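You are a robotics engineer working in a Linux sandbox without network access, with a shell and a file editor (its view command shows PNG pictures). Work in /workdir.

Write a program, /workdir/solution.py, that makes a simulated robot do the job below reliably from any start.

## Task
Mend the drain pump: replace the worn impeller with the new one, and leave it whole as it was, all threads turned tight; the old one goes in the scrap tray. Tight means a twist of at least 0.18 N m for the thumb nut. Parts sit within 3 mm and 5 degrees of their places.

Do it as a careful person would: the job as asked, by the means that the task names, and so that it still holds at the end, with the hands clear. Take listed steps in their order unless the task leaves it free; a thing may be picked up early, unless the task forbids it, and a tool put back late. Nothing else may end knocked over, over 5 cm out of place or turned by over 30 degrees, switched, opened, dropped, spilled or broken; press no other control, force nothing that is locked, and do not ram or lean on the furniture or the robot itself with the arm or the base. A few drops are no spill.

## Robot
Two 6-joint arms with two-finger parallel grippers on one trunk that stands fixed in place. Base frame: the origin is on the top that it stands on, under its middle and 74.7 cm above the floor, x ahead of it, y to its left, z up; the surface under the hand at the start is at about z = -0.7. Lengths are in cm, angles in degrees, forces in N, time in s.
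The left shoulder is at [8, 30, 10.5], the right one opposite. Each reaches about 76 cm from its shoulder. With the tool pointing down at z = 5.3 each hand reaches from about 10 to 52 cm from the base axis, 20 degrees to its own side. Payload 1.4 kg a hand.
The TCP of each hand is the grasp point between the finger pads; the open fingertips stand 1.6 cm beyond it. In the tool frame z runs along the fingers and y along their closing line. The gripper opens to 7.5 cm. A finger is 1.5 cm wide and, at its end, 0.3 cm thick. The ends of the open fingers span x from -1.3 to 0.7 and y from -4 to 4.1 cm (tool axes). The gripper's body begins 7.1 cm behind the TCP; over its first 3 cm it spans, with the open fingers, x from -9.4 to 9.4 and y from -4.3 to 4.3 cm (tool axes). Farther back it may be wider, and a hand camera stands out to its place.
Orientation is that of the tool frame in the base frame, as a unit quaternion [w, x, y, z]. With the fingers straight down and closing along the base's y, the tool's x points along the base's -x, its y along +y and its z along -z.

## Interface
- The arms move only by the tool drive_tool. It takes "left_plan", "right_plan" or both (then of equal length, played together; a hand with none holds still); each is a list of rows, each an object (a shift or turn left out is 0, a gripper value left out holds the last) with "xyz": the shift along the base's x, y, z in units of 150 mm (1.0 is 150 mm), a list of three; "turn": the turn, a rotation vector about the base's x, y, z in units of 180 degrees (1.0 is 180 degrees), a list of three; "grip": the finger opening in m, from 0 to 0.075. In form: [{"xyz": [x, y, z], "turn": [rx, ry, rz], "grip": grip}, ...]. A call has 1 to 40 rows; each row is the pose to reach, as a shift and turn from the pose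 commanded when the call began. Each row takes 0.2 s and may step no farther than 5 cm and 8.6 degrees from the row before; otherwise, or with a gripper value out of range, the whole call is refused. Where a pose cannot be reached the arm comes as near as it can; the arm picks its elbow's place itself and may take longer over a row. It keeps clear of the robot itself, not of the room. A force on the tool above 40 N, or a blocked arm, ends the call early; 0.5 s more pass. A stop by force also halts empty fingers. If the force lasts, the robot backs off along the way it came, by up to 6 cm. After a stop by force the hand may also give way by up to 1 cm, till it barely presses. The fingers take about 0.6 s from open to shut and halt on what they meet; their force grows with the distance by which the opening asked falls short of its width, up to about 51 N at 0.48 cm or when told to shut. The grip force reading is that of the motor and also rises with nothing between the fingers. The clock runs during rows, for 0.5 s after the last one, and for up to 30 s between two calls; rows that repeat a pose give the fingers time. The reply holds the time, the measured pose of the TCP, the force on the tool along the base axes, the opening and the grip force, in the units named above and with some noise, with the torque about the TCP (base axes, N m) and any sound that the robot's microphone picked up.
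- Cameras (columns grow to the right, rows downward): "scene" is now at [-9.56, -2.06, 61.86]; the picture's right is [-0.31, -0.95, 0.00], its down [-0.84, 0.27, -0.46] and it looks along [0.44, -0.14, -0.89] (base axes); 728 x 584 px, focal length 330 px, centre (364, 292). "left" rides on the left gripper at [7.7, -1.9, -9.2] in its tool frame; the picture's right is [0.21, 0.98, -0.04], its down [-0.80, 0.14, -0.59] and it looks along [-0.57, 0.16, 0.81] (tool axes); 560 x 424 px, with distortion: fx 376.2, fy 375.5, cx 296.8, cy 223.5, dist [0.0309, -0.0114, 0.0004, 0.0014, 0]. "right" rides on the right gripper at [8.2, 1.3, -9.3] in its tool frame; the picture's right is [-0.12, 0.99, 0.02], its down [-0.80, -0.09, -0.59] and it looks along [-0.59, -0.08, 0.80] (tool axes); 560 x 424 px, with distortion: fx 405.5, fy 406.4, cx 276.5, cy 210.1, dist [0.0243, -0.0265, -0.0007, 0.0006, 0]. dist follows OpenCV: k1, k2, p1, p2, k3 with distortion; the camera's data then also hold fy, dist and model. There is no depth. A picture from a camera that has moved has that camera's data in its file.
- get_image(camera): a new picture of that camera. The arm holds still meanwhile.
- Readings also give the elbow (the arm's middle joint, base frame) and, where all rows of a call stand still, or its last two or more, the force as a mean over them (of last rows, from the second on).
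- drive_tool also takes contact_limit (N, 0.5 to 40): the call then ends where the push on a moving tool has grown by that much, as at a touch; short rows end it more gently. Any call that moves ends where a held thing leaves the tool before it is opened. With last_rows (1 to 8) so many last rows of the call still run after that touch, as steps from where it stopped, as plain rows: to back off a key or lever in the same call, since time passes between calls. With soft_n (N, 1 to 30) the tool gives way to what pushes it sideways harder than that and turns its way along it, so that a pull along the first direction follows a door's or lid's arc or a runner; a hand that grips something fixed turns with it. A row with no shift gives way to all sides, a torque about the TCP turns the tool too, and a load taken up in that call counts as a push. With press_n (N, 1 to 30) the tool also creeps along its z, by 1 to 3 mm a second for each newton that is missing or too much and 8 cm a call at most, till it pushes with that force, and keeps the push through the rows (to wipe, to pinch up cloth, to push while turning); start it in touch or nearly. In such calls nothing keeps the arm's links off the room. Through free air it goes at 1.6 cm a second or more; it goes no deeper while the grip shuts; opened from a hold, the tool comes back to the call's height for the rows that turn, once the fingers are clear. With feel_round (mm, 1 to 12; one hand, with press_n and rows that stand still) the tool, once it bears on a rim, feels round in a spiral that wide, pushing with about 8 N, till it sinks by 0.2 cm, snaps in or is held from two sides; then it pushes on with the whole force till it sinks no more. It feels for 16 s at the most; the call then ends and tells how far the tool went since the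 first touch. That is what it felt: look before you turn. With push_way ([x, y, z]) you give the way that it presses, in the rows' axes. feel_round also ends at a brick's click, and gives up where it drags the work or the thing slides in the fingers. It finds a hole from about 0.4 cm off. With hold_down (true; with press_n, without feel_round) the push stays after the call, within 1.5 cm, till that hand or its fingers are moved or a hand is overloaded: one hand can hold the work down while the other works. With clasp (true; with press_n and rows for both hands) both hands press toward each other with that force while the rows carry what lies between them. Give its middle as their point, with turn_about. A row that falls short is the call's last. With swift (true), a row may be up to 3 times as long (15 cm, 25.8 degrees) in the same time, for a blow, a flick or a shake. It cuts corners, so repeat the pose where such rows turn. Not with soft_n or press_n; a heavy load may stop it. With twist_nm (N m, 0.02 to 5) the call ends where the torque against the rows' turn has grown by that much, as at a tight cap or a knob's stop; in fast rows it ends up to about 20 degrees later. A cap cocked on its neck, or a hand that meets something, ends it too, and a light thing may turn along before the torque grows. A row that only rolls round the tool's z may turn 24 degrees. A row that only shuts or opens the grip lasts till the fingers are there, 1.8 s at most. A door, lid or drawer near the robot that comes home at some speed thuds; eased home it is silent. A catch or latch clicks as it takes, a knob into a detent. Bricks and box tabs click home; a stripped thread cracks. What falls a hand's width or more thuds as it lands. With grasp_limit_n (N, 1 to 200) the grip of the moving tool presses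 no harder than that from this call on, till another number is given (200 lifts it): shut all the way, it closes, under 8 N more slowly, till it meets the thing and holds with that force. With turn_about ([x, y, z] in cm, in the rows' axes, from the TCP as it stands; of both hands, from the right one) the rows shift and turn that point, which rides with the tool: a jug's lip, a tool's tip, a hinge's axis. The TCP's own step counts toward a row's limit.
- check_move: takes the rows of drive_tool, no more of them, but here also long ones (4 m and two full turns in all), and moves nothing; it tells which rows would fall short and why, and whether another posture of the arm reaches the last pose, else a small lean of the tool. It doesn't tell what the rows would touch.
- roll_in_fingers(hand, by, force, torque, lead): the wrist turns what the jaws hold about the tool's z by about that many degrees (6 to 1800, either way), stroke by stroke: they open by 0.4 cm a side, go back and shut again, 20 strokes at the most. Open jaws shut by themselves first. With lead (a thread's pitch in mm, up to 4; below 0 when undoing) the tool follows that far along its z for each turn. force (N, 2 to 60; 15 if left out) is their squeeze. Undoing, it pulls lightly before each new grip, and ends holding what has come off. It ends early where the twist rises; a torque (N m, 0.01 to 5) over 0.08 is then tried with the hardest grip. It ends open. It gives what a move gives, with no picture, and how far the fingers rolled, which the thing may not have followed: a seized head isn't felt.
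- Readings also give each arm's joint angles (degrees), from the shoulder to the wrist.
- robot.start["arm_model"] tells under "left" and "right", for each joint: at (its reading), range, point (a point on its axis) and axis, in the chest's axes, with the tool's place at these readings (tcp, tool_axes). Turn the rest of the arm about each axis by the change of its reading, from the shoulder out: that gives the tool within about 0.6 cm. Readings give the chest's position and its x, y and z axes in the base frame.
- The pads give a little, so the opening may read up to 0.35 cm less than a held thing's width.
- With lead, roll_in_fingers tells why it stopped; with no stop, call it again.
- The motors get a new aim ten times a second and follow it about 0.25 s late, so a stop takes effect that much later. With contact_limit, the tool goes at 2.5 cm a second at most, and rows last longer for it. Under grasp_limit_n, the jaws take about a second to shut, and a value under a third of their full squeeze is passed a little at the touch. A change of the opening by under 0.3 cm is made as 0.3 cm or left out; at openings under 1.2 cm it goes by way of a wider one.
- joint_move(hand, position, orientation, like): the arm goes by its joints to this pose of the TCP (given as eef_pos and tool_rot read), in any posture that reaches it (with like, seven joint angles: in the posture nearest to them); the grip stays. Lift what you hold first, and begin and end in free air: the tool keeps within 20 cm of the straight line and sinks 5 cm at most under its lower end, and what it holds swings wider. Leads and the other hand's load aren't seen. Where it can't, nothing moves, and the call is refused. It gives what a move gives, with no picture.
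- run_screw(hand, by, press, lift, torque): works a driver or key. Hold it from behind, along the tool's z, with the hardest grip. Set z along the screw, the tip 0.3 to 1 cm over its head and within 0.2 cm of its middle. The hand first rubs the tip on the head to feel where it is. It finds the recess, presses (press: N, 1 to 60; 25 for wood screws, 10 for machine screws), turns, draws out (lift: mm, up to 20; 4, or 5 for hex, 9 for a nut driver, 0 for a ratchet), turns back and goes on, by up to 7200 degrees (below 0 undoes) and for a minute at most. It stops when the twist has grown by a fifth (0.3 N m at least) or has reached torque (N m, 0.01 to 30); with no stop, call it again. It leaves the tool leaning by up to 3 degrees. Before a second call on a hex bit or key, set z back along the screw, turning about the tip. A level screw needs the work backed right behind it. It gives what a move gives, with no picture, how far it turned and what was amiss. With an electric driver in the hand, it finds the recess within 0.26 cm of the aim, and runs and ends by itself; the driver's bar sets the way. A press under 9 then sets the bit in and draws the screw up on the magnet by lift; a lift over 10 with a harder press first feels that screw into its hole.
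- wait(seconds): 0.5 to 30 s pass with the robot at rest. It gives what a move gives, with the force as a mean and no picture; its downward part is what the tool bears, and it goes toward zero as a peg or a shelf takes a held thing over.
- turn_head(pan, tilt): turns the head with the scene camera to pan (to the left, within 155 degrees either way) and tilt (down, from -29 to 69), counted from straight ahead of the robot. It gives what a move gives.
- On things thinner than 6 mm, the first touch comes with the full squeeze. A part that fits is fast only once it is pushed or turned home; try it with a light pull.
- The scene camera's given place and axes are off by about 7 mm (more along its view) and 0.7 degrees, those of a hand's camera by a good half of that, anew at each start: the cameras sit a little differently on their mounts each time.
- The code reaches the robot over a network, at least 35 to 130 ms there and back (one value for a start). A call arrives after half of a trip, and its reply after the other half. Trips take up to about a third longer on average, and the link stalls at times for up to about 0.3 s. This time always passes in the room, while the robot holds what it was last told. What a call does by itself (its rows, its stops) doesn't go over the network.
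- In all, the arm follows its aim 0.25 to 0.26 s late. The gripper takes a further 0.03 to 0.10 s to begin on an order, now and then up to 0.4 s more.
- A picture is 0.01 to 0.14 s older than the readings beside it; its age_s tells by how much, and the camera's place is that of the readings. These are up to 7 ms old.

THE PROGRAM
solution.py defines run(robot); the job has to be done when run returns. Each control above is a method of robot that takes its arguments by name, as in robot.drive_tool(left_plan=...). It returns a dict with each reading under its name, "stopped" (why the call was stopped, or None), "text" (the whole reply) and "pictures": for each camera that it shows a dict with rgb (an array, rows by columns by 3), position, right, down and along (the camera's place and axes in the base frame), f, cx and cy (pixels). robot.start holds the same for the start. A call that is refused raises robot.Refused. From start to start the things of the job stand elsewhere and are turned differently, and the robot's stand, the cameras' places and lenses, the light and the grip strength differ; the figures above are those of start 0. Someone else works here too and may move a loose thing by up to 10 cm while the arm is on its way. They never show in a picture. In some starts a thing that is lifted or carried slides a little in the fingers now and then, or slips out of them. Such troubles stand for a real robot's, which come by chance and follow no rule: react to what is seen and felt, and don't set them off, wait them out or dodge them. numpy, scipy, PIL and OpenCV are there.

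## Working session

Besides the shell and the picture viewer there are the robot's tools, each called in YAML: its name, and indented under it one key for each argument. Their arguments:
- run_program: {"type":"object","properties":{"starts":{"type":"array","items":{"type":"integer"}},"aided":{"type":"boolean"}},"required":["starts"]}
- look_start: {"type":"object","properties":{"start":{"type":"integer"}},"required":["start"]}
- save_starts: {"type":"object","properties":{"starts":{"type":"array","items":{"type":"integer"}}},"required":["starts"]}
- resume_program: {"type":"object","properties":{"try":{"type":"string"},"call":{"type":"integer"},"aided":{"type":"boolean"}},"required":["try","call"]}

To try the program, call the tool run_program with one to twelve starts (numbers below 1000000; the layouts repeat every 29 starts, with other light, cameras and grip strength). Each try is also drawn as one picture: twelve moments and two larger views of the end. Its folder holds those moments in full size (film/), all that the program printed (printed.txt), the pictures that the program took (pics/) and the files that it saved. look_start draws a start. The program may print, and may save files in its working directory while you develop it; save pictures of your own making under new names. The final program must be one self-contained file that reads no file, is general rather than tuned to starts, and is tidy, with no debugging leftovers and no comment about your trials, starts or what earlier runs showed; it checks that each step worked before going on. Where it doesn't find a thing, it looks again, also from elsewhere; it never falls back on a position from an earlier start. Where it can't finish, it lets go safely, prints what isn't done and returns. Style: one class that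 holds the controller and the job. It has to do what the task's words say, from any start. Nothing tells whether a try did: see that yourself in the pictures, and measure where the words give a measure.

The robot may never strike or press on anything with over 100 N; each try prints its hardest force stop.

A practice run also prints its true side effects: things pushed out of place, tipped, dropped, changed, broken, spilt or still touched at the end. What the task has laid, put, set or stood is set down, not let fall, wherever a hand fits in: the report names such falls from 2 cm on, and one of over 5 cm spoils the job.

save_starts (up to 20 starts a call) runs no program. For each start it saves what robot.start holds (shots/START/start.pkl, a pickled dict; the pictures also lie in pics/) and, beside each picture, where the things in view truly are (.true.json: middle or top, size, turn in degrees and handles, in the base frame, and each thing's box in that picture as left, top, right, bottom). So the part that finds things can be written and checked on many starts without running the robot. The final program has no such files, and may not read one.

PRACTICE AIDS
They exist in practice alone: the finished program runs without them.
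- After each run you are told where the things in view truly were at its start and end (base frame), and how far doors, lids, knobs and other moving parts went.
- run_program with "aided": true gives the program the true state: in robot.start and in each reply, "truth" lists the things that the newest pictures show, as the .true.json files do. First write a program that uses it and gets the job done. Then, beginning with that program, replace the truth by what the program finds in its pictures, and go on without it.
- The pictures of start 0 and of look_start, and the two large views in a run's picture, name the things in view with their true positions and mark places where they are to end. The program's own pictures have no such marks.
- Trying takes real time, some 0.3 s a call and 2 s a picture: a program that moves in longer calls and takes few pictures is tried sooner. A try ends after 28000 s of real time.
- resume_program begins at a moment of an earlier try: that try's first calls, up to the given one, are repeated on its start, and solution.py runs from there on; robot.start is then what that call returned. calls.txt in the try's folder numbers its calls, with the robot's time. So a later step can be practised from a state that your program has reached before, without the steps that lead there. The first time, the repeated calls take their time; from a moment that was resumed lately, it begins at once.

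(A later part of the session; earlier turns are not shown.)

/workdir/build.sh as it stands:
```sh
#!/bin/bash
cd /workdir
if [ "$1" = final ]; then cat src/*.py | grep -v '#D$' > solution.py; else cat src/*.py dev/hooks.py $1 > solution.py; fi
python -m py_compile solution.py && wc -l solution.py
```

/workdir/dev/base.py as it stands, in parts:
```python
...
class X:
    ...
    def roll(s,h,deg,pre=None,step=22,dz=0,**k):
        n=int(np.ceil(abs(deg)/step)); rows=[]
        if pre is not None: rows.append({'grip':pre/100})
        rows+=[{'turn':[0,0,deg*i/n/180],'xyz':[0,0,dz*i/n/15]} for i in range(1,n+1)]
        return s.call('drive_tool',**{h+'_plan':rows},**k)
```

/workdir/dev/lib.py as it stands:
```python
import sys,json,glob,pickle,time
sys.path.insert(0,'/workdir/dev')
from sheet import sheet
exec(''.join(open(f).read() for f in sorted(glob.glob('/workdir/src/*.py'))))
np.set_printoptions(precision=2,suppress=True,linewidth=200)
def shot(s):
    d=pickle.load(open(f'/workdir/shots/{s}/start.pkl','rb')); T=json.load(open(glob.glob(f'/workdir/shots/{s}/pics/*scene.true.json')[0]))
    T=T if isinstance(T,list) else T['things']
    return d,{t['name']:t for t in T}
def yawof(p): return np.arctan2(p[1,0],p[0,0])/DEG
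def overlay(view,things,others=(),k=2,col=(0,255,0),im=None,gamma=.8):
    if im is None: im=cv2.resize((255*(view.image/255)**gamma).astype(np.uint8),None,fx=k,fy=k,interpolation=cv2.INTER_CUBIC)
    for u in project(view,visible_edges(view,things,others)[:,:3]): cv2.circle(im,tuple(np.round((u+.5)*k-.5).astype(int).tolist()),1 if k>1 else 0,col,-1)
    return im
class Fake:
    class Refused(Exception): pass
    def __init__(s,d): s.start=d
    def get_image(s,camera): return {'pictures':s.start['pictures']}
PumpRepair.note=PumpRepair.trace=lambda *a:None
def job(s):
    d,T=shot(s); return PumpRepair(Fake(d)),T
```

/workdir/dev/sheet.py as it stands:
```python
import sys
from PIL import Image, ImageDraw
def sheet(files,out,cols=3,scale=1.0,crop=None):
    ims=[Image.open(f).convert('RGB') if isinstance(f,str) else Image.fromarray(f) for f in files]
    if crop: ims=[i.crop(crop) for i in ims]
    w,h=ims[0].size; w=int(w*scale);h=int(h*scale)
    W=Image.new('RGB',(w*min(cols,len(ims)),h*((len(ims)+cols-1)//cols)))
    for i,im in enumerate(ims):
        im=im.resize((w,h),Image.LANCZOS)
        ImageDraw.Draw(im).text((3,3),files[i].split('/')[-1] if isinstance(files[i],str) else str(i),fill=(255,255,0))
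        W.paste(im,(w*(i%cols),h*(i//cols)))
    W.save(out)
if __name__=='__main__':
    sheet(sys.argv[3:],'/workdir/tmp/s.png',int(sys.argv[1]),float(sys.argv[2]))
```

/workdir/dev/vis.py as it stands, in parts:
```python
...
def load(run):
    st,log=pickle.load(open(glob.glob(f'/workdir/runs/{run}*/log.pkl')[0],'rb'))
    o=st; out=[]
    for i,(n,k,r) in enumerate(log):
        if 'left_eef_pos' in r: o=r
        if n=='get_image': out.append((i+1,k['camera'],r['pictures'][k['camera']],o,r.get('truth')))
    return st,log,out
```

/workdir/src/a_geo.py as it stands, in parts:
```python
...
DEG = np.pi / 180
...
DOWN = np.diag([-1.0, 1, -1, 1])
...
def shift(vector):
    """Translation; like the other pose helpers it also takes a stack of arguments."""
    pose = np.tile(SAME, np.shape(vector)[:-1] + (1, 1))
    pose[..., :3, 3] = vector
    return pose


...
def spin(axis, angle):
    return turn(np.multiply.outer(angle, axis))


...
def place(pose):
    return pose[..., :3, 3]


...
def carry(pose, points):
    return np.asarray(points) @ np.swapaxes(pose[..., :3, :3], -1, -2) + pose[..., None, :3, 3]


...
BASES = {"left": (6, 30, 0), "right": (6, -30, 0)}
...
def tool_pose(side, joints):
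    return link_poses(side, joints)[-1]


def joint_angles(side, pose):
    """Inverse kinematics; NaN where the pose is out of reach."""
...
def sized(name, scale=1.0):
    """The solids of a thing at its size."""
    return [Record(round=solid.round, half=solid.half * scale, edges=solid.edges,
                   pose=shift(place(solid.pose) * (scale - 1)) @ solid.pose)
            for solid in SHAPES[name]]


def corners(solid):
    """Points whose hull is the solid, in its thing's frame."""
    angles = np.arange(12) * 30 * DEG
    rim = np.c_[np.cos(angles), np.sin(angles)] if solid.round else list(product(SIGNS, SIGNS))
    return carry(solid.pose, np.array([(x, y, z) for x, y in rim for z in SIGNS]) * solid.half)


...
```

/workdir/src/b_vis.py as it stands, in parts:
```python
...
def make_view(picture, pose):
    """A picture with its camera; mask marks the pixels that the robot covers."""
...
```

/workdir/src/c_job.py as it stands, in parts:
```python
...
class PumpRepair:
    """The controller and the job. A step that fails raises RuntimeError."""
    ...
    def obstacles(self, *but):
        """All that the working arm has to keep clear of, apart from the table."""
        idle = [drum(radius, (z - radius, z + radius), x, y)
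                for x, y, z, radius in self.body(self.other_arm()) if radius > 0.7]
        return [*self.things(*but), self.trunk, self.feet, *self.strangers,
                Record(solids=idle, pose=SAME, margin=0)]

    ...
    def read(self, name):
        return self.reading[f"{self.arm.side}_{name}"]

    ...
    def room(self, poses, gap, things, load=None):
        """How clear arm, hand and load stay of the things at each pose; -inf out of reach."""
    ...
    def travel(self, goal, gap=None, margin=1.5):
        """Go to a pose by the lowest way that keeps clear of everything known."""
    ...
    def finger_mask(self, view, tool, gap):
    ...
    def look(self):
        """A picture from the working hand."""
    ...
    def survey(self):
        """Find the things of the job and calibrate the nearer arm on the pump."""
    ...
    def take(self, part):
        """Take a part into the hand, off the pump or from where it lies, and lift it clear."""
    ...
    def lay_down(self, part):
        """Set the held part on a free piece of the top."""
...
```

```bash
cd /workdir && cat > dev/log.sh <<'E'
#!/bin/bash
# compact log view
grep -v -e 'fingers ' -e 'overview' -e ' seek ' -e 'fit .* scene' -e 'travel [0-9]* 0.00' -e '^  ' /workdir/runs/$1/out.txt | sed -e 's/  */ /g; s/\[ /[/g; s/ \]/]/g; s/\([ [-]\)0\./\1./g; s/ t[0-9.]*\]/]/; s/ at \[[^]]*\]//; s/ \(left\|right\) / /' | cut -c1-${2:-170}
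E
chmod +x dev/log.sh; dev/log.sh 017_start29
```

```text
[3] fit pump .77 534 d [.19 .13 .22] [-.06 -.2 2.28]
[3] solve [-.03 -.24 .3 .01 .13 -1.94] [19.01 -4.93 1.38] -95.75 .99 rms [.06 .1]
[5] fit pump .71 470 d [-.2 -.25 -.21] [-.4 -.17 -.06]
[5] solve [-.24 -.33 .19 .18 .57 -2.16] [18.85 -5.02 1.45] -96.19 .99 rms [.94 .73]
[7] fit pump .73 536 d [-.06 .26 .24] [.66 .46 .15]
[7] solve [-.53 -.79 .67 .4 .65 -1.62] [18.74 -5.32 1.59] -95.92 .98 rms [1.15 .98]
[9] fit pump .72 537 d [-. -.06 -.17] [-.14 .3 -.28]
[9] solve [-.57 -.57 .39 .39 .7 -1.43] [18.81 -5.18 1.53] -95.84 .99 rms [1.22 .97]
[11] fit pump .80 531 d [-.03 -.01 .01] [.42 .3 .22]
[11] solve [-.52 -.55 .39 .39 .6 -1.49] [18.82 -5.19 1.52] -95.81 .99 rms [1.2 .91]
[13] fit pump .76 501 d [.08 .13 .07] [.38 -.07 .1]
[13] solve [-.48 -.43 .28 .43 .63 -1.69] [18.83 -5.13 1.49] -95.94 .99 rms [1.11 1.]
[14] === STEP thumb nut lay_down
[16] fit pump .77 505 d [.06 -.07 .03] [-.12 .35 -.4]
[18] fit pump .76 483 d [-.06 .07 -.01] [.14 .01 .16]
[18] stroke 244
[49] pull 6.67 .63
[52] fit thumb nut .77 63 d [.03 .02 -.37] [-.21 -4.24 -.35] err [.01 .06 .15] yaw 175.7/132.0 tilt 4.0/0
[52] hold thumb nut .77 [-.12 -.02 2.47] [-4.25 .07 -57.14]
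[53] spot thumb nut 787 [21. -19. -.31] 3.03 4.94
[55] fit thumb nut .86 63 d [-.02 .01 .02] [.14 .23 .05] err [.01 -.02 .11] yaw .4/-43.0 tilt .4/4
[55] hold thumb nut .86 [-.1 -.01 2.45] [-4.47 -.07 -57.12]
[57] down thumb nut [21.04 -18.95 -.56] -.31
[60] fit thumb nut .81 99 d [.15 .1 -.08] [.01 .04 .23] err [.08 .05 .06] yaw .4/-43.0 tilt .4/0
[60] === STEP thumb nut lay_down
[62] fit pump .77 526 d [.07 .03 .06] [.66 .2 .51]
[65] fit pump .73 569 d [. -.02 -.01] [.01 -.02 -.02]
[65] stroke 240
[96] pull 6.56 .58
[99] fit thumb nut .78 62 d [.19 . .03] [-.12 -3.58 -.2] err [-.03 .1 .31] yaw 179.6/-156.0 tilt 3.1/1
[99] hold thumb nut .78 [.04 -. 2.06] [-3.58 -.11 -57.18]
[100] spot thumb nut 813 [7.5 9.5 -.31] 3.87 4.85
[102] fit thumb nut .83 62 d [.01 .09 -.06] [1.89 .04 -.2] err [-.04 .39 .47] yaw 90.0/114.0 tilt 2.1/4
[102] hold thumb nut .83 [-.04 -.02 2.13] [-1.69 -.13 -57.27]
[104] down thumb nut [7.57 9.57 -.22] -.31
[107] fit thumb nut .69 105 d [-.13 .06 .03] [-.07 . .3] err [-.07 .39 .5] yaw 90.1/114.0 tilt 2.6/0
[107] === STEP clamp bar lay_down
[109] fit pump .75 491 d [.08 -.03 .03] [-.36 -.11 -.47]
[114] fit pump .70 528 d [-.07 .03 -.02] [-.25 .12 .12]
[117] fit clamp bar .79 416 d [-.02 -.07 .06] [-.49 .18 -.11] err [.03 -.03 .48] yaw -96.1/-96.0 tilt .7/0
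[117] hold clamp bar .79 [-.14 .02 1.78] [-.75 -.16 -57.29]
[118] spot clamp bar 39 [15. 14. -.31] 1.49 .68
[120] fit clamp bar .73 404 d [.05 -.02 .08] [-.18 -.37 .12] err [.04 .19 .99] yaw .0/0.0 tilt .3/1
[120] hold clamp bar .73 [-.1 .03 1.7] [-1.12 -.34 -57.28]
[122] down clamp bar [15.09 13.96 .2] -.31
[125] fit clamp bar .80 406 d [-.03 -.03 .1] [.05 -.8 .07] err [-.06 .23 1.02] yaw .1/0.0 tilt 1.4/0
[125] === STEP housing lay_down
[127] fit pump .75 447 d [.04 -.08 .03] [.09 .14 -.05]
[129] fit pump .69 483 d [-.02 .13 -.03] [.03 -.08 .14]
[132] fit housing .76 292 d [.02 .04 -.02] [.23 -.15 -.22] err [-.02 -.01 .17] yaw -96.3/-97.0 tilt .5/0
[132] hold housing .76 [-.35 -.01 5.49] [.39 .15 -57.29]
[133] spot housing 51 [4.5 -11.5 -.31] 2.80 4.74
[135] fit housing .73 292 d [.01 .15 -.24] [2.13 -.38 .01] err [-.03 .19 .22] yaw -90.2/-91.0 tilt 2.9/2
[135] hold housing .73 [-.49 .01 5.73] [2.55 -.03 -57.24]
[138] down housing [4.45 -11.5 -.32] -.31
[141] fit housing .74 320 d [.14 -.06 -.] [-1.49 .13 -1.44] err [-.04 .11 .37] yaw -91.6/-92.0 tilt 1.4/0
[141] === STEP shaft clip lay_down
[143] fit pump .75 515 d [-.03 -.14 -.01] [-.01 -.29 -.04]
[145] fit pump .74 531 d [-. .1 -.01] [.32 .1 -.03]
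[147] !! drive_tool ['heard: pop']
[148] fit shaft clip .83 23 d [.11 .25 -.3] [.71 -.39 -.43] err [.15 .26 .02] yaw -96.3/-96.0 tilt .5/1
[148] hold shaft clip .83 [-.48 -.02 2.17] [.91 .02 -57.29]
[149] spot shaft clip 769 [15. -17.5 -.31] 2.85 4.72
[151] fit shaft clip .97 23 d [.15 -.08 -.18] [-.55 -1.12 -1.36] err [.26 -.24 -.31] yaw 178.8/-180.0 tilt 1.4/1
[151] hold shaft clip .97 [-.65 -.05 2.34] [2.14 .3 -57.26]
[156] down shaft clip [15.08 -17.54 -1.02] -.31
[159] fit shaft clip .96 61 d [-.03 -.05 -.03] [-.07 -.04 -.45] err [.14 -.18 -.39] yaw 178.3/-180.0 tilt 1.4/0
[159] === STEP worn impeller scrap
[161] fit pump .74 511 d [-.07 .03 .01] [-.15 -.16 .34]
[163] fit pump .73 548 d [-.02 .04 -.02] [-.09 .1 -.07]
[166] fit worn impeller .74 139 d [.02 .09 .13] [1.09 -.24 .09] err [.04 -.07 .42] yaw -95.5/-96.0 tilt .4/1
[166] hold worn impeller .74 [-.22 .01 3.33] [.8 .02 -57.29]
[168] fit scrap tray .64 325 d [-.68 -.1 -.23] [-.2 .29 -.56] err [-.39 -.21 .16] yaw 98.5/-82.0 tilt .3/0
[170] fit worn impeller .72 139 d [-.01 -.01 -.03] [-.26 -.06 .04] err [-.36 -.14 .3] yaw 173.8/174.0 tilt .5/1
[170] hold worn impeller .72 [-.21 -. 3.36] [.96 .23 -57.29]
[173] down worn impeller [21.75 -34.99 -.] -.31
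[176] fit worn impeller .81 153 d [-.09 -.01 .05] [-.32 -.12 1.38] err [-.44 -.18 .32] yaw 175.2/174.0 tilt .8/0
[176] === STEP new impeller mount
[178] fit new impeller .81 148 d [-.04 .01 .27] [.22 .02 .02] err [.12 .21 .63] yaw 15.0/-106.0 tilt .2/0
[182] fit new impeller .74 154 d [-.02 .01 -.08] [.15 .1 .13] err [.11 .21 .56] yaw 15.1/-106.0 tilt .4/0
[185] fit new impeller .68 133 d [-.02 .02 .14] [1.42 1.02 -.03] err [.13 .12 .72] yaw 15.1/-106.0 tilt 1.5/1
[185] hold new impeller .68 [-.22 .01 3.1] [2.06 -.26 -57.26]
[193] fit pump .73 652 d [.12 -.17 .08] [-.16 .08 -.08]
[193] fit new impeller .71 132 d [.01 -.07 .05] [-1.29 -.09 -.03] err [.03 .05 .36] yaw -5.8/-127.0 tilt 1.5/2
[193] hold new impeller .71 [-.15 .01 3.05] [.78 -.38 -57.29]
[193] line up new impeller 3.95 [-.1 .03 -.03] [-1.51 -.08 .18]
[197] fit pump .74 654 d [.01 .06 -.01] [.16 -.06 -.08]
[197] fit new impeller .71 132 d [-. . -.] [.14 .11 -.06] err [.04 -.02 .36] yaw -5.7/-127.0 tilt .5/1
[197] hold new impeller .71 [-.15 .01 3.05] [.93 -.46 -57.29]
[197] line up new impeller 3.95 [.01 -.1 -.03] [-.36 .4 .21]
[206] fit pump .74 655 d [-.09 .03 .] [-.17 .02 .27]
[206] fit new impeller .72 132 d [-. . .] [-.12 .03 -.01] err [.01 .07 .36] yaw -6.4/-128.0 tilt .3/1
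[206] hold new impeller .72 [-.15 .01 3.05] [.82 -.51 -57.29]
[206] line up new impeller 3.95 [.09 -. .07] [-.32 -. -.47]
[211] fit pump .75 680 d [-.03 .02 -.02] [.08 .01 .01]
[211] fit new impeller .76 131 d [. -.03 .02] [-1.58 -.37 .17] err [-.04 .03 .39] yaw -6.0/-128.0 tilt 2.1/1
[211] hold new impeller .76 [-.12 .02 3.03] [-.81 -.39 -57.29]
[211] line up new impeller 3.32 [.05 -.09 .03] [-2.03 -.5 -.07]
[214] fit pump .73 674 d [.13 -.01 -.02] [.19 -.13 -.29]
[214] fit new impeller .74 131 d [. .01 -.03] [-.08 -.22 .24] err [. -.01 .4] yaw -5.6/-127.0 tilt .3/1
[214] hold new impeller .74 [-.13 .01 3.07] [-.92 -.18 -57.29]
[214] line up new impeller 3.32 [-.12 . -.07] [-.22 -.21 .38]
[223] fit pump .72 679 d [-.07 .01 -.01] [-.17 .14 .07]
[223] fit new impeller .72 133 d [-. .01 -.01] [.36 -.02 .15] err [-.01 .02 .37] yaw -5.8/-128.0 tilt .5/1
[223] hold new impeller .72 [-.14 .01 3.07] [-.57 -.1 -57.29]
[223] line up new impeller 3.32 [.07 .06 .] [.32 -.32 .14]
[224] ease new impeller 2.47 .08 [.03 -.04 2.31] [-.5, -.1, 1.1]
[225] ease new impeller -.50 .08 [-.08 .01 .05] [.7, 1.7, 6.4]
[228] fit pump .70 537 d [.02 -.03 .04] [-.1 .02 -.02]
[228] fit new impeller .83 109 d [. -.03 .15] [.3 -.08 -.02] err [.03 .04 .49] yaw -96.0/-128.0 tilt .3/0
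[228] === STEP shaft clip mount
[230] fit shaft clip .95 59 d [.03 .05 -.13] [-.03 -.05 -.18] err [.17 -.14 -.52] yaw 178.2/-180.0 tilt 1.4/0
[235] fit shaft clip .90 71 d [-.06 .06 .03] [.02 -.1 .62] err [.1 -.07 -.48] yaw 178.8/-180.0 tilt 1.5/0
[238] fit shaft clip .97 25 d [-.03 -.04 .01] [-.51 -.34 -.57] err [.06 -.13 -.38] yaw 178.3/179.0 tilt 2.0/0
[238] hold shaft clip .97 [-.09 -.05 2.05] [.97 .53 -57.29]
[241] fit pump .73 493 d [-.13 .02 -.02] [.17 -.04 .13]
[241] fit shaft clip .95 26 d [-.01 -.06 .04] [-.88 .26 -.06] err [.18 .36 -.11] yaw -96.5/-96.0 tilt 1.1/2
[241] hold shaft clip .95 [-.03 -.06 2.] [.06 .61 -57.29]
[241] line up shaft clip 2.97 [.11 .16 .03] [-.12 -1.1 -.58]
[244] fit pump .75 490 d [.08 .01 .] [.16 .05 -.13]
[244] fit shaft clip .94 26 d [. .01 -.02] [-.08 .11 .01] err [.11 .31 -.18] yaw -95.9/-95.0 tilt .4/1
[244] hold shaft clip .94 [-.04 -.05 2.02] [-.06 .53 -57.29]
[244] line up shaft clip 2.97 [-.02 -.12 .07] [-.29 .22 .07]
[247] fit pump .75 493 d [.07 -.06 -.02] [-.16 -.02 -.1]
[247] fit shaft clip .94 26 d [-. -.03 .03] [-.12 -.01 -.03] err [.12 .28 -.07] yaw -95.8/-95.0 tilt .3/1
[247] hold shaft clip .94 [-.01 -.06 1.99] [-.17 .59 -57.29]
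[247] line up shaft clip 2.97 [. -.11 -.02] [-.32 -.07 .14]
[252] fit pump .72 489 d [-.08 -. .03] [-.05 -.04 .12]
[252] fit shaft clip .99 25 d [.06 .12 -.13] [1.04 -.54 -.05] err [.22 .41 -.19] yaw -95.8/-95.0 tilt .9/1
[252] hold shaft clip .99 [-.14 -.07 2.12] [.99 .72 -57.28]
[252] line up shaft clip .97 [-.17 .18 -.15] [.06 .9 .13]
[254] fit pump .73 485 d [-.07 .03 -.01] [-.07 .05 .06]
[254] fit shaft clip .96 25 d [-.01 -.02 .01] [-.41 .17 .02] err [.2 .39 -.25] yaw -95.9/-95.0 tilt .4/2
[254] hold shaft clip .96 [-.12 -.07 2.11] [.54 .71 -57.29]
[254] line up shaft clip .97 [.08 .07 -.11] [-.31 -.17 -.01]
[260] fit pump .74 483 d [.11 .04 .02] [.18 -.09 -.13]
[260] fit shaft clip .99 25 d [.02 .02 -.02] [.27 -.18 -.11] err [.26 .42 -.2] yaw -96.1/-95.0 tilt .2/2
[260] hold shaft clip .99 [-.15 -.08 2.13] [.87 .79 -57.28]
[260] line up shaft clip .97 [-.04 -.07 -.06] [-.23 -.07 -.14]
[261] ease shaft clip .12 .08 [-.01 -.09 .16] [.3, .4, 1.6]
[262] ease shaft clip -.50 .08 [-.03 -.1 .13] [.1, -.6, 5.7]
[267] fit pump .72 523 d [-.02 -.1 -.02] [-.04 -.03 .08]
[267] fit shaft clip .47 62 d [-.03 -.02 .01] [-.01 -.02 .01]
[267] === STEP housing mount
[269] fit housing .80 321 d [-.07 .16 -.02] [-.84 .33 -.16] err [-.1 .32 .36] yaw -91.8/-92.0 tilt .6/0
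[274] fit housing .78 351 d [.07 -. -.04] [-.19 .23 -.27] err [-.01 .33 .32] yaw -92.0/-92.0 tilt .5/0
[277] fit housing .71 294 d [-.03 .01 -.01] [.15 .38 .1] err [-.04 .24 .27] yaw -92.1/-93.0 tilt .6/0
[277] hold housing .71 [-.12 .03 5.37] [-.28 -.32 -57.29]
[280] fit pump .76 241 d [.08 -. -.] [.05 -.08 -.12]
[280] fit housing .75 296 d [.02 -.03 -.03] [-.5 -.13 -.18] err [.1 .06 .25] yaw -96.0/-96.0 tilt .6/0
[280] hold housing .75 [-.1 -. 5.4] [-.7 -.03 -57.29]
[280] line up housing 4.45 [.01 -.01 -.07] [.15 -.54 -.06]
[285] fit pump .73 270 d [-.04 .06 -.02] [.02 .15 -.06]
[285] fit housing .76 295 d [-.01 -. .02] [.03 .05 .14] err [.06 .12 .21] yaw -95.8/-96.0 tilt .4/0
[285] hold housing .76 [-.09 .01 5.38] [-.69 -.09 -57.29]
[285] line up housing .84 [.02 .06 .1] [.25 -.36 .13]
[286] ease housing -.01 .08 [-.03 .02 -.07] [-.5, .3, 1.4]
[287] ease housing -.50 .08 [-.06 .01 -.08] [1.3, .6, 3.8]
[290] fit pump .77 462 d [.02 -.06 .02] [-.02 -. -.01]
[290] fit housing .80 322 d [.01 -.01 -.03] [-.16 -.02 -.11] err [.02 .04 .25] yaw -96.1/-96.0 tilt .2/0
[290] === STEP clamp bar mount
[292] fit clamp bar .60 352 d [-.15 .08 -.2] [.02 .02 .4] err [-.2 .31 .82] yaw .5/0.0 tilt 1.4/0
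[299] fit clamp bar .64 474 d [.03 -.04 -.25] [.06 .83 .17] err [-.16 .27 .57] yaw .7/0.0 tilt .6/0
[302] fit clamp bar .72 398 d [-.05 .01 .16] [.19 1.09 .14] err [-.08 .17 .7] yaw .4/0.0 tilt .9/1
[302] hold clamp bar .72 [-.12 .01 2.17] [-1.9 -.26 -57.26]
Traceback (most recent call last):
RuntimeError: there is no room for the hand at the clamp bar
[302] end clamp bar err [-.08 .17 .7] yaw .4/0.0 tilt .9/1
[302] end scrap tray
[302] end new impeller err [.03 .07 .34] yaw -95.9/-128.0 tilt .0/0
[302] end leaflet err [-.52 .05 .17] yaw -93.7/-94.0 tilt .0/0
[302] cpu 7.09
```

```bash
cd /workdir && dev/log.sh 017_start5 | grep -v -e 'fit pump' -e hold | cut -c1-140 | awk 'NR>5' | tail -62; dev/log.sh 017_start15 | tail -22 | cut -c1-140
cat > tmp/a7.py <<'E'
exec(open('/workdir/dev/lib.py').read())
ims=[]
for r in sys.argv[1:]:
    L=pickle.load(open(f'/workdir/runs/{r}/log.pkl','rb'))
    ims.append(cv2.resize(np.dstack([L['bare'][::-1,::-1].astype(np.uint8)*255]*3),None,fx=2,fy=2,interpolation=0))
sheet(ims,'/workdir/tmp/s.png',3)
E
python tmp/a7.py 017_start29 017_start5 017_start15
```

```text
[17] === STEP thumb nut lay_down
[21] stroke 240
[52] pull 6.56 .01
[57] pull 7.21 .67
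[60] fit thumb nut .81 58 d [-.01 .24 .08] [-3.12 -.6 -.57] err [-.47 .23 .29] yaw 98.7/-85.0 tilt 3.4/2
[61] spot thumb nut 2258 [24. -49. -.36] 3.37 4.98
[63] fit thumb nut .84 58 d [-.01 .01 -.02] [1.52 .92 -.12] err [-.25 -.33 .19] yaw -59.6/116.0 tilt 1.7/2
[65] down thumb nut [24.02 -49.02 -.42] -.36
[68] fit thumb nut .79 99 d [.03 .01 -.07] [.07 .03 .06] err [-.14 -.43 .09] yaw -59.6/116.0 tilt 1.5/0
[68] === STEP thumb nut lay_down
[73] stroke 248
[104] pull 6.78 .00
[109] pull 7.46 .66
[112] fit thumb nut .79 58 d [-.16 .37 .13] [-.5 -.49 -.68] err [-.72 .25 .41] yaw 118.6/92.0 tilt 1.4/1
[113] spot thumb nut 2325 [40.5 -28. -.36] 3.75 4.96
[115] fit thumb nut .89 58 d [-.07 .04 .05] [1.1 2. .11] err [-.36 .14 .48] yaw -29.7/-56.0 tilt 2.1/3
[117] down thumb nut [40.48 -27.9 -.14] -.36
[120] fit thumb nut .78 104 d [-.08 -.01 .02] [.06 .01 -.61] err [-.28 .08 .45] yaw -30.3/-54.0 tilt 2.1/0
[120] === STEP clamp bar lay_down
[129] fit clamp bar .82 391 d [-.03 .04 .05] [.65 .36 -.48] err [-.43 .35 .46] yaw -49.3/-49.0 tilt .7/0
[130] spot clamp bar 683 [21. -16. -.36] 3.45 4.71
[132] fit clamp bar .80 389 d [.03 .01 -.08] [.53 -.39 .34] err [-.5 .7 .21] yaw 60.1/60.0 tilt .9/1
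[135] down clamp bar [20.98 -16.03 -.41] -.36
[138] fit clamp bar .75 467 d [-.04 .02 -.21] [-.28 .48 .29] err [-.46 .68 -.01] yaw 60.4/60.0 tilt .5/0
[138] === STEP housing lay_down
[145] fit housing .86 291 d [.05 -.03 .01] [-.13 -.67 -.06] err [-.52 .23 .28] yaw -49.3/-50.0 tilt .1/0
[146] spot housing 646 [30. -55. -.36] 3.41 4.71
[148] fit housing .83 293 d [. -.01 .02] [-.19 -.11 .01] err [-.3 -.01 .44] yaw -90.2/-91.0 tilt .4/1
[150] down housing [30.01 -55.11 -.09] -.36
[153] fit housing .84 324 d [-.06 .16 -.03] [.03 -.47 -.02] err [-.28 .06 .48] yaw -90.2/-91.0 tilt .8/0
[153] === STEP shaft clip lay_down
[158] !! drive_tool ['heard: pop']
[160] fit shaft clip .84 19 d [.18 -.14 -.2] [-.29 -.32 -.28] err [-.18 .03 .07] yaw -48.8/-49.0 tilt .6/0
[161] spot shaft clip 2025 [19.5 -43. -.36] 2.93 5.11
[163] fit shaft clip .88 19 d [.06 -.1 -.11] [-.56 -.32 -1.2] err [-.17 -.38 -.01] yaw -61.1/-60.0 tilt .9/1
[166] down shaft clip [19.44 -43.05 -.63] -.36
[169] fit shaft clip .84 60 d [-.09 .18 -.06] [-.01 -.07 .35] err [-.16 -.36 -.04] yaw -60.7/-60.0 tilt .9/0
[169] === STEP worn impeller scrap
[176] fit worn impeller .79 135 d [-.01 .01 .03] [.31 -.46 -.35] err [-.41 .16 .44] yaw -49.1/-53.0 tilt .2/1
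[178] fit scrap tray .66 384 d [-.82 .41 .03] [.67 .3 1.4] err [-.36 .24 .23] yaw 37.8/38.0 tilt .7/0
[180] fit worn impeller .84 137 d [.05 -.02 -.06] [.2 .07 -.31] err [-.41 -. .17] yaw -67.7/-72.0 tilt 1.5/2
[184] down worn impeller [40.83 -43.77 -.11] -.36
[187] fit worn impeller .77 153 d [-.2 .08 .15] [-.06 -.29 -1.09] err [-.55 .09 .28] yaw -68.7/-72.0 tilt 1.1/0
[187] === STEP new impeller mount
[189] fit new impeller .85 150 d [-.78 .61 .08] [.3 -.04 .29] err [-.37 .42 .36] yaw 60.3/-130.0 tilt .3/0
[193] fit new impeller .81 142 d [.16 -.06 -.1] [.25 -.05 -.07] err [-.2 .35 .26] yaw 60.2/-130.0 tilt .6/0
[196] fit new impeller .74 137 d [-.02 -. .25] [.43 -1.21 .02] err [-.44 .28 .51] yaw 60.1/-130.0 tilt .9/1
[200] fit new impeller .73 139 d [-.03 -. .05] [.18 1.04 -.25] err [-.28 .04 .45] yaw 41.9/-149.0 tilt 1.2/1
[200] line up new impeller 3.85 [-.02 -.13 .16] [1.22 .27 .65]
[203] fit new impeller .76 140 d [-.01 -. .01] [.15 .95 -.2] err [-.29 .04 .49] yaw 41.3/-150.0 tilt 1.6/1
[203] line up new impeller 3.85 [-.04 .03 -.] [1.55 .47 .01]
[205] fit new impeller .77 139 d [-.02 . .02] [.04 .29 .03] err [-.36 .03 .5] yaw 41.4/-150.0 tilt .7/1
[205] line up new impeller 3.24 [.05 .06 -.09] [.63 .27 .16]
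[206] ease new impeller 2.39 .08 [.02 -.06 2.37] [1.0, .5, 1.0]
[207] ease new impeller -.50 .08 [.06 -.02 .76] [-.2, -1.7, 8.8]
Traceback (most recent call last):
RuntimeError: the new impeller doesn't go home
[207] end clamp bar err [-.46 .68 -.01] yaw 60.4/60.0 tilt .5/0
[207] end scrap tray err [-.36 .24 .23] yaw 37.8/38.0 tilt .7/0
[207] end new impeller err [-.26 .23 2.8] yaw 41.4/-150.0 tilt .7/2
[207] end leaflet err [.4 -.87 .22] yaw -37.8/-37.0 tilt .0/0
[207] cpu 9.21
[52] hold thumb nut .81 [-.29 .01 2.14] [-2.14 .06 -57.26]
[53] spot thumb nut 2556 [25.5 30.5 -.53] 3.03 4.92
[55] fit thumb nut .87 65 d [-.09 -.01 .06] [.11 2.59 -.49] err [.39 .12 -.17] yaw -.7/64.0 tilt 2.1/2
[55] hold thumb nut .87 [-.2 -. 2.08] [-4.73 -.04 -57.1]
[57] down thumb nut [25.55 30.37 -.51] -.53
[60] fit thumb nut .86 111 d [-.07 .03 -.02] [-.01 .04 .12] err [.4 .09 -.18] yaw -.8/64.0 tilt 1.9/0
[60] === STEP thumb nut lay_down
[62] fit pump .67 511 d [-.07 -.11 -.09] [.25 -.1 -.07]
[64] fit pump .58 530 d [-.03 -.01 .] [.17 .05 .11]
[64] stroke 80
Traceback (most recent call last):
Refused: row 2 steps farther than a row can; nothing moved

The above exception was the direct cause of the following exception:

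Traceback (most recent call last):
RuntimeError: drive_tool was refused: row 2 steps farther than a row can; nothing moved
[65] end clamp bar err [.47 .01 -.17] yaw -91.3/-91.0 tilt .0/0
[65] end scrap tray err [.34 -.02 -.12] yaw 85.0/-95.0 tilt .1/0
[65] end new impeller err [.22 .1 -.12] yaw 60.0/-96.0 tilt .0/0
[65] end leaflet err [-.4 .21 -.21] yaw -95.1/-96.0 tilt .0/0
[65] cpu 6.19
```

View /workdir/tmp/s.png

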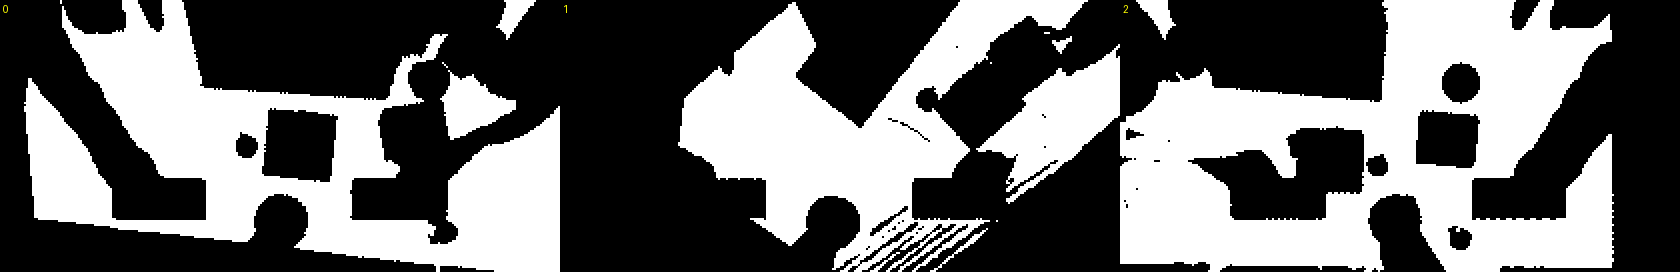

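```bash
cd /workdir && cat >> dev/lib.py <<'E'
def load(r):
    L=pickle.load(open(f'/workdir/runs/{r}/log.pkl','rb')); last=None; tr=L['truth']; L['read']={}; L['tru']={}
    files=[f for f in sorted(glob.glob(f'/workdir/runs/{r}/pics/*.png'),key=lambda f:int(f.split('/')[-1].split('_')[0])) if '/000_' not in f]; L['file']={}
    for n,(c,k,rep) in enumerate(L['rec'],1):
        if 'left_eef_pos' in rep: last=rep
        if rep.get('truth'): tr=rep['truth']
        if c=='get_image' and files: L['file'][n]=files.pop(0)
        L['read'][n]=last; L['tru'][n]=tr
    return L
def rpose(rep,side):
    p=shift(rep[side+'_eef_pos']); p[:3,:3]=Rotation.from_quat(np.roll(rep[side+'_tool_rot'],-1)).as_matrix(); return p
def centre(name,scale):
    p=np.vstack([corners(s) for s in sized(name,scale)]); return (p.min(0)+p.max(0))/2
def tview(L,t):
    p=dict(L['rec'][t['call']-1][2]['pictures'][t['cam']]); p['rgb']=cv2.imread(L['file'][t['call']])[...,::-1]
    v=make_view(p,t['pose']); v.camera=t['cam']
    if t['cam']!='scene': v.mask=PumpRepair.finger_mask(None,v,t['tool'],t['gap'])
    mk=lambda l:[Record(name=n,pose=p,solids=sized(n,1 if n=='scrap tray' else t['scale'])) for n,p in l]
    return v,mk(t['things']),mk(t['others'])
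E
cat > tmp/a8.py <<'E'
exec(open('/workdir/dev/lib.py').read())
for r in sys.argv[1:]:
    L=load(r); Q=[];P=[];T=[];A=[];N=[]
    for t in L['tr']:
        if t['cam']=='scene' or t['match']<.6: continue
        side=t['cam']; arm=[a for a in L['arms'] if a.side==side][0]; name,pose=t['things'][0]
        if name=='pump': c=carry(pose,[(0,0,7.725*t['scale'])])[0]; tt=[x for x in L['truth'] if x['name']=='clamp bar']
        elif name in ('shaft clip','scrap tray'): continue
        else: c=carry(pose,[centre(name,t['scale'])])[0]; tt=[x for x in L['tru'][t['call']] if name in x['name']]
        if not tt: continue
        x=min(tt,key=lambda x:norm(c-x['centre']))
        if norm(c-x['centre'])>2: continue
        Q.append(joint_angles(side,rpose(L['read'][t['call']],side))); P.append(carry(inv(t['pose']),[c])[0]); T.append(x['centre']); A.append((inv(t['pose'])@pose)[:3,2]*(name=='pump')); N.append(name)
    Q,P,T,A=map(np.array,(Q,P,T,A))
    def res(x,k):
        a,b,c=Q[:,1],Q[:,1]+Q[:,2],Q[:,1:4].sum(1)
        q=Q+x[:6]*DEG
        if k: q[:,1]+=x[7]*DEG*(np.sin(a)+.6*np.cos(b-.24)); q[:,2]+=x[8]*DEG*np.cos(b-.24); q[:,3]-=x[9]*DEG*np.sin(c); q[:,4]-=x[10]*DEG*np.sin(Q[:,4])
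        cam=tool_pose(side,q)@arm.mount
        e=np.einsum('nij,nj->ni',cam[:,:3,:3],P*(1+x[6]/100))+place(cam)-T
        return np.r_[e.ravel()/.1,np.einsum('nij,nj->ni',cam[:,:2,:3],A).ravel()/(.25*DEG),x/3]
    for k in (0,1):
        x=least_squares(res,np.zeros(11),args=(k,),loss='soft_l1').x; e=res(x,k)[:3*len(Q)].reshape(-1,3)*.1
        low=T[:,2]<5
        print(r,k,x,'rms',e.std(0),'table',np.sqrt((e[low]**2).mean(0)),abs(e[low]).max(0))
    print('   used',arm.offsets/DEG,L['scale'],[x for x in L['truth'] if x['name']=='clamp bar'][0]['size'][0]/13)
E
python tmp/a8.py 017_start29 017_start5 017_start15 016_start2
```

```text
017_start29 0 [-0.18 -0.4   1.26 -0.42  0.21 -2.19 -0.06  0.    0.    0.    0.  ] rms [0.13 0.1  0.21] table [0.24 0.17 0.4 ] [0.6  0.28 0.74]
017_start29 1 [-0.2  -1.6  -1.29 -0.42  0.21 -2.28  0.27  1.36  2.62  2.47 -0.08] rms [0.11 0.08 0.11] table [0.19 0.11 0.16] [0.43 0.2  0.3 ]
   used [-0.48 -0.43  0.28  0.43  0.63 -1.69] 0.988458839312422 0.9923076923076923
017_start5 0 [ 0.33  0.41 -0.3   0.75 -0.6  -0.92 -0.69  0.    0.    0.    0.  ] rms [0.21 0.27 0.23] table [0.22 0.37 0.1 ] [0.42 0.59 0.17]
017_start5 1 [ 0.34  0.74 -1.01  0.52 -0.68 -1.15 -1.05 -0.5   0.86  0.59 -1.68] rms [0.2  0.26 0.23] table [0.21 0.37 0.1 ] [0.43 0.59 0.21]
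   used [ 0.58  0.18 -0.71  1.86 -0.71 -1.26] 0.9620036390791707 0.9538461538461539
017_start15 0 [-1.73 -1.36  1.51 -1.69  1.89  1.18 -1.22  0.    0.    0.    0.  ] rms [0.1  0.13 0.13] table [0.04 0.19 0.01] [0.05 0.2  0.02]
017_start15 1 [-1.78 -1.49  0.01 -1.64  1.84  0.98 -1.11  0.84  1.47  0.36  0.73] rms [0.09 0.13 0.11] table [0.06 0.2  0.06] [0.07 0.21 0.07]
   used [-0.48 -0.84  1.23 -1.85  1.63  0.93] 0.9389924744641643 0.9384615384615385/workdir/tmp/a8.py:25: RuntimeWarning: Mean of empty slice.
  print(r,k,x,'rms',e.std(0),'table',np.sqrt((e[low]**2).mean(0)),abs(e[low]).max(0))
numpy/_core/_methods.py:136: RuntimeWarning: invalid value encountered in divide
  ret = um.true_divide(
Traceback (most recent call last):
  File "/workdir/tmp/a8.py", line 25, in <module>
    print(r,k,x,'rms',e.std(0),'table',np.sqrt((e[low]**2).mean(0)),abs(e[low]).max(0))
                                                                    ~~~~~~~~~~~~~~~^^^
ValueError: zero-size array to reduction operation maximum which has no identity
```

```bash
cd /workdir && cat > tmp/x1.py <<'E'
def _run(self):
    self.survey()
    self.take(self.new)
    rng=np.random.default_rng(1); n=0; base=BASES[self.arm.side]
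    while n<30:
        p=shift(base)@spin(Z,-np.sign(base[1])*rng.uniform(-15,85)*DEG)@shift((rng.uniform(17,44),0,rng.choice([5,5,14])))@spin(Z,rng.uniform(-100,100)*DEG)@DOWN
        if self.room(p[None],2,self.obstacles(),self.held)[0]<3: continue
        self.travel(p); self.look(); n+=1
    self.lay_down(self.new)
PumpRepair.run=_run
E
bash build.sh tmp/x1.py
```

```text
1361 solution.py
```

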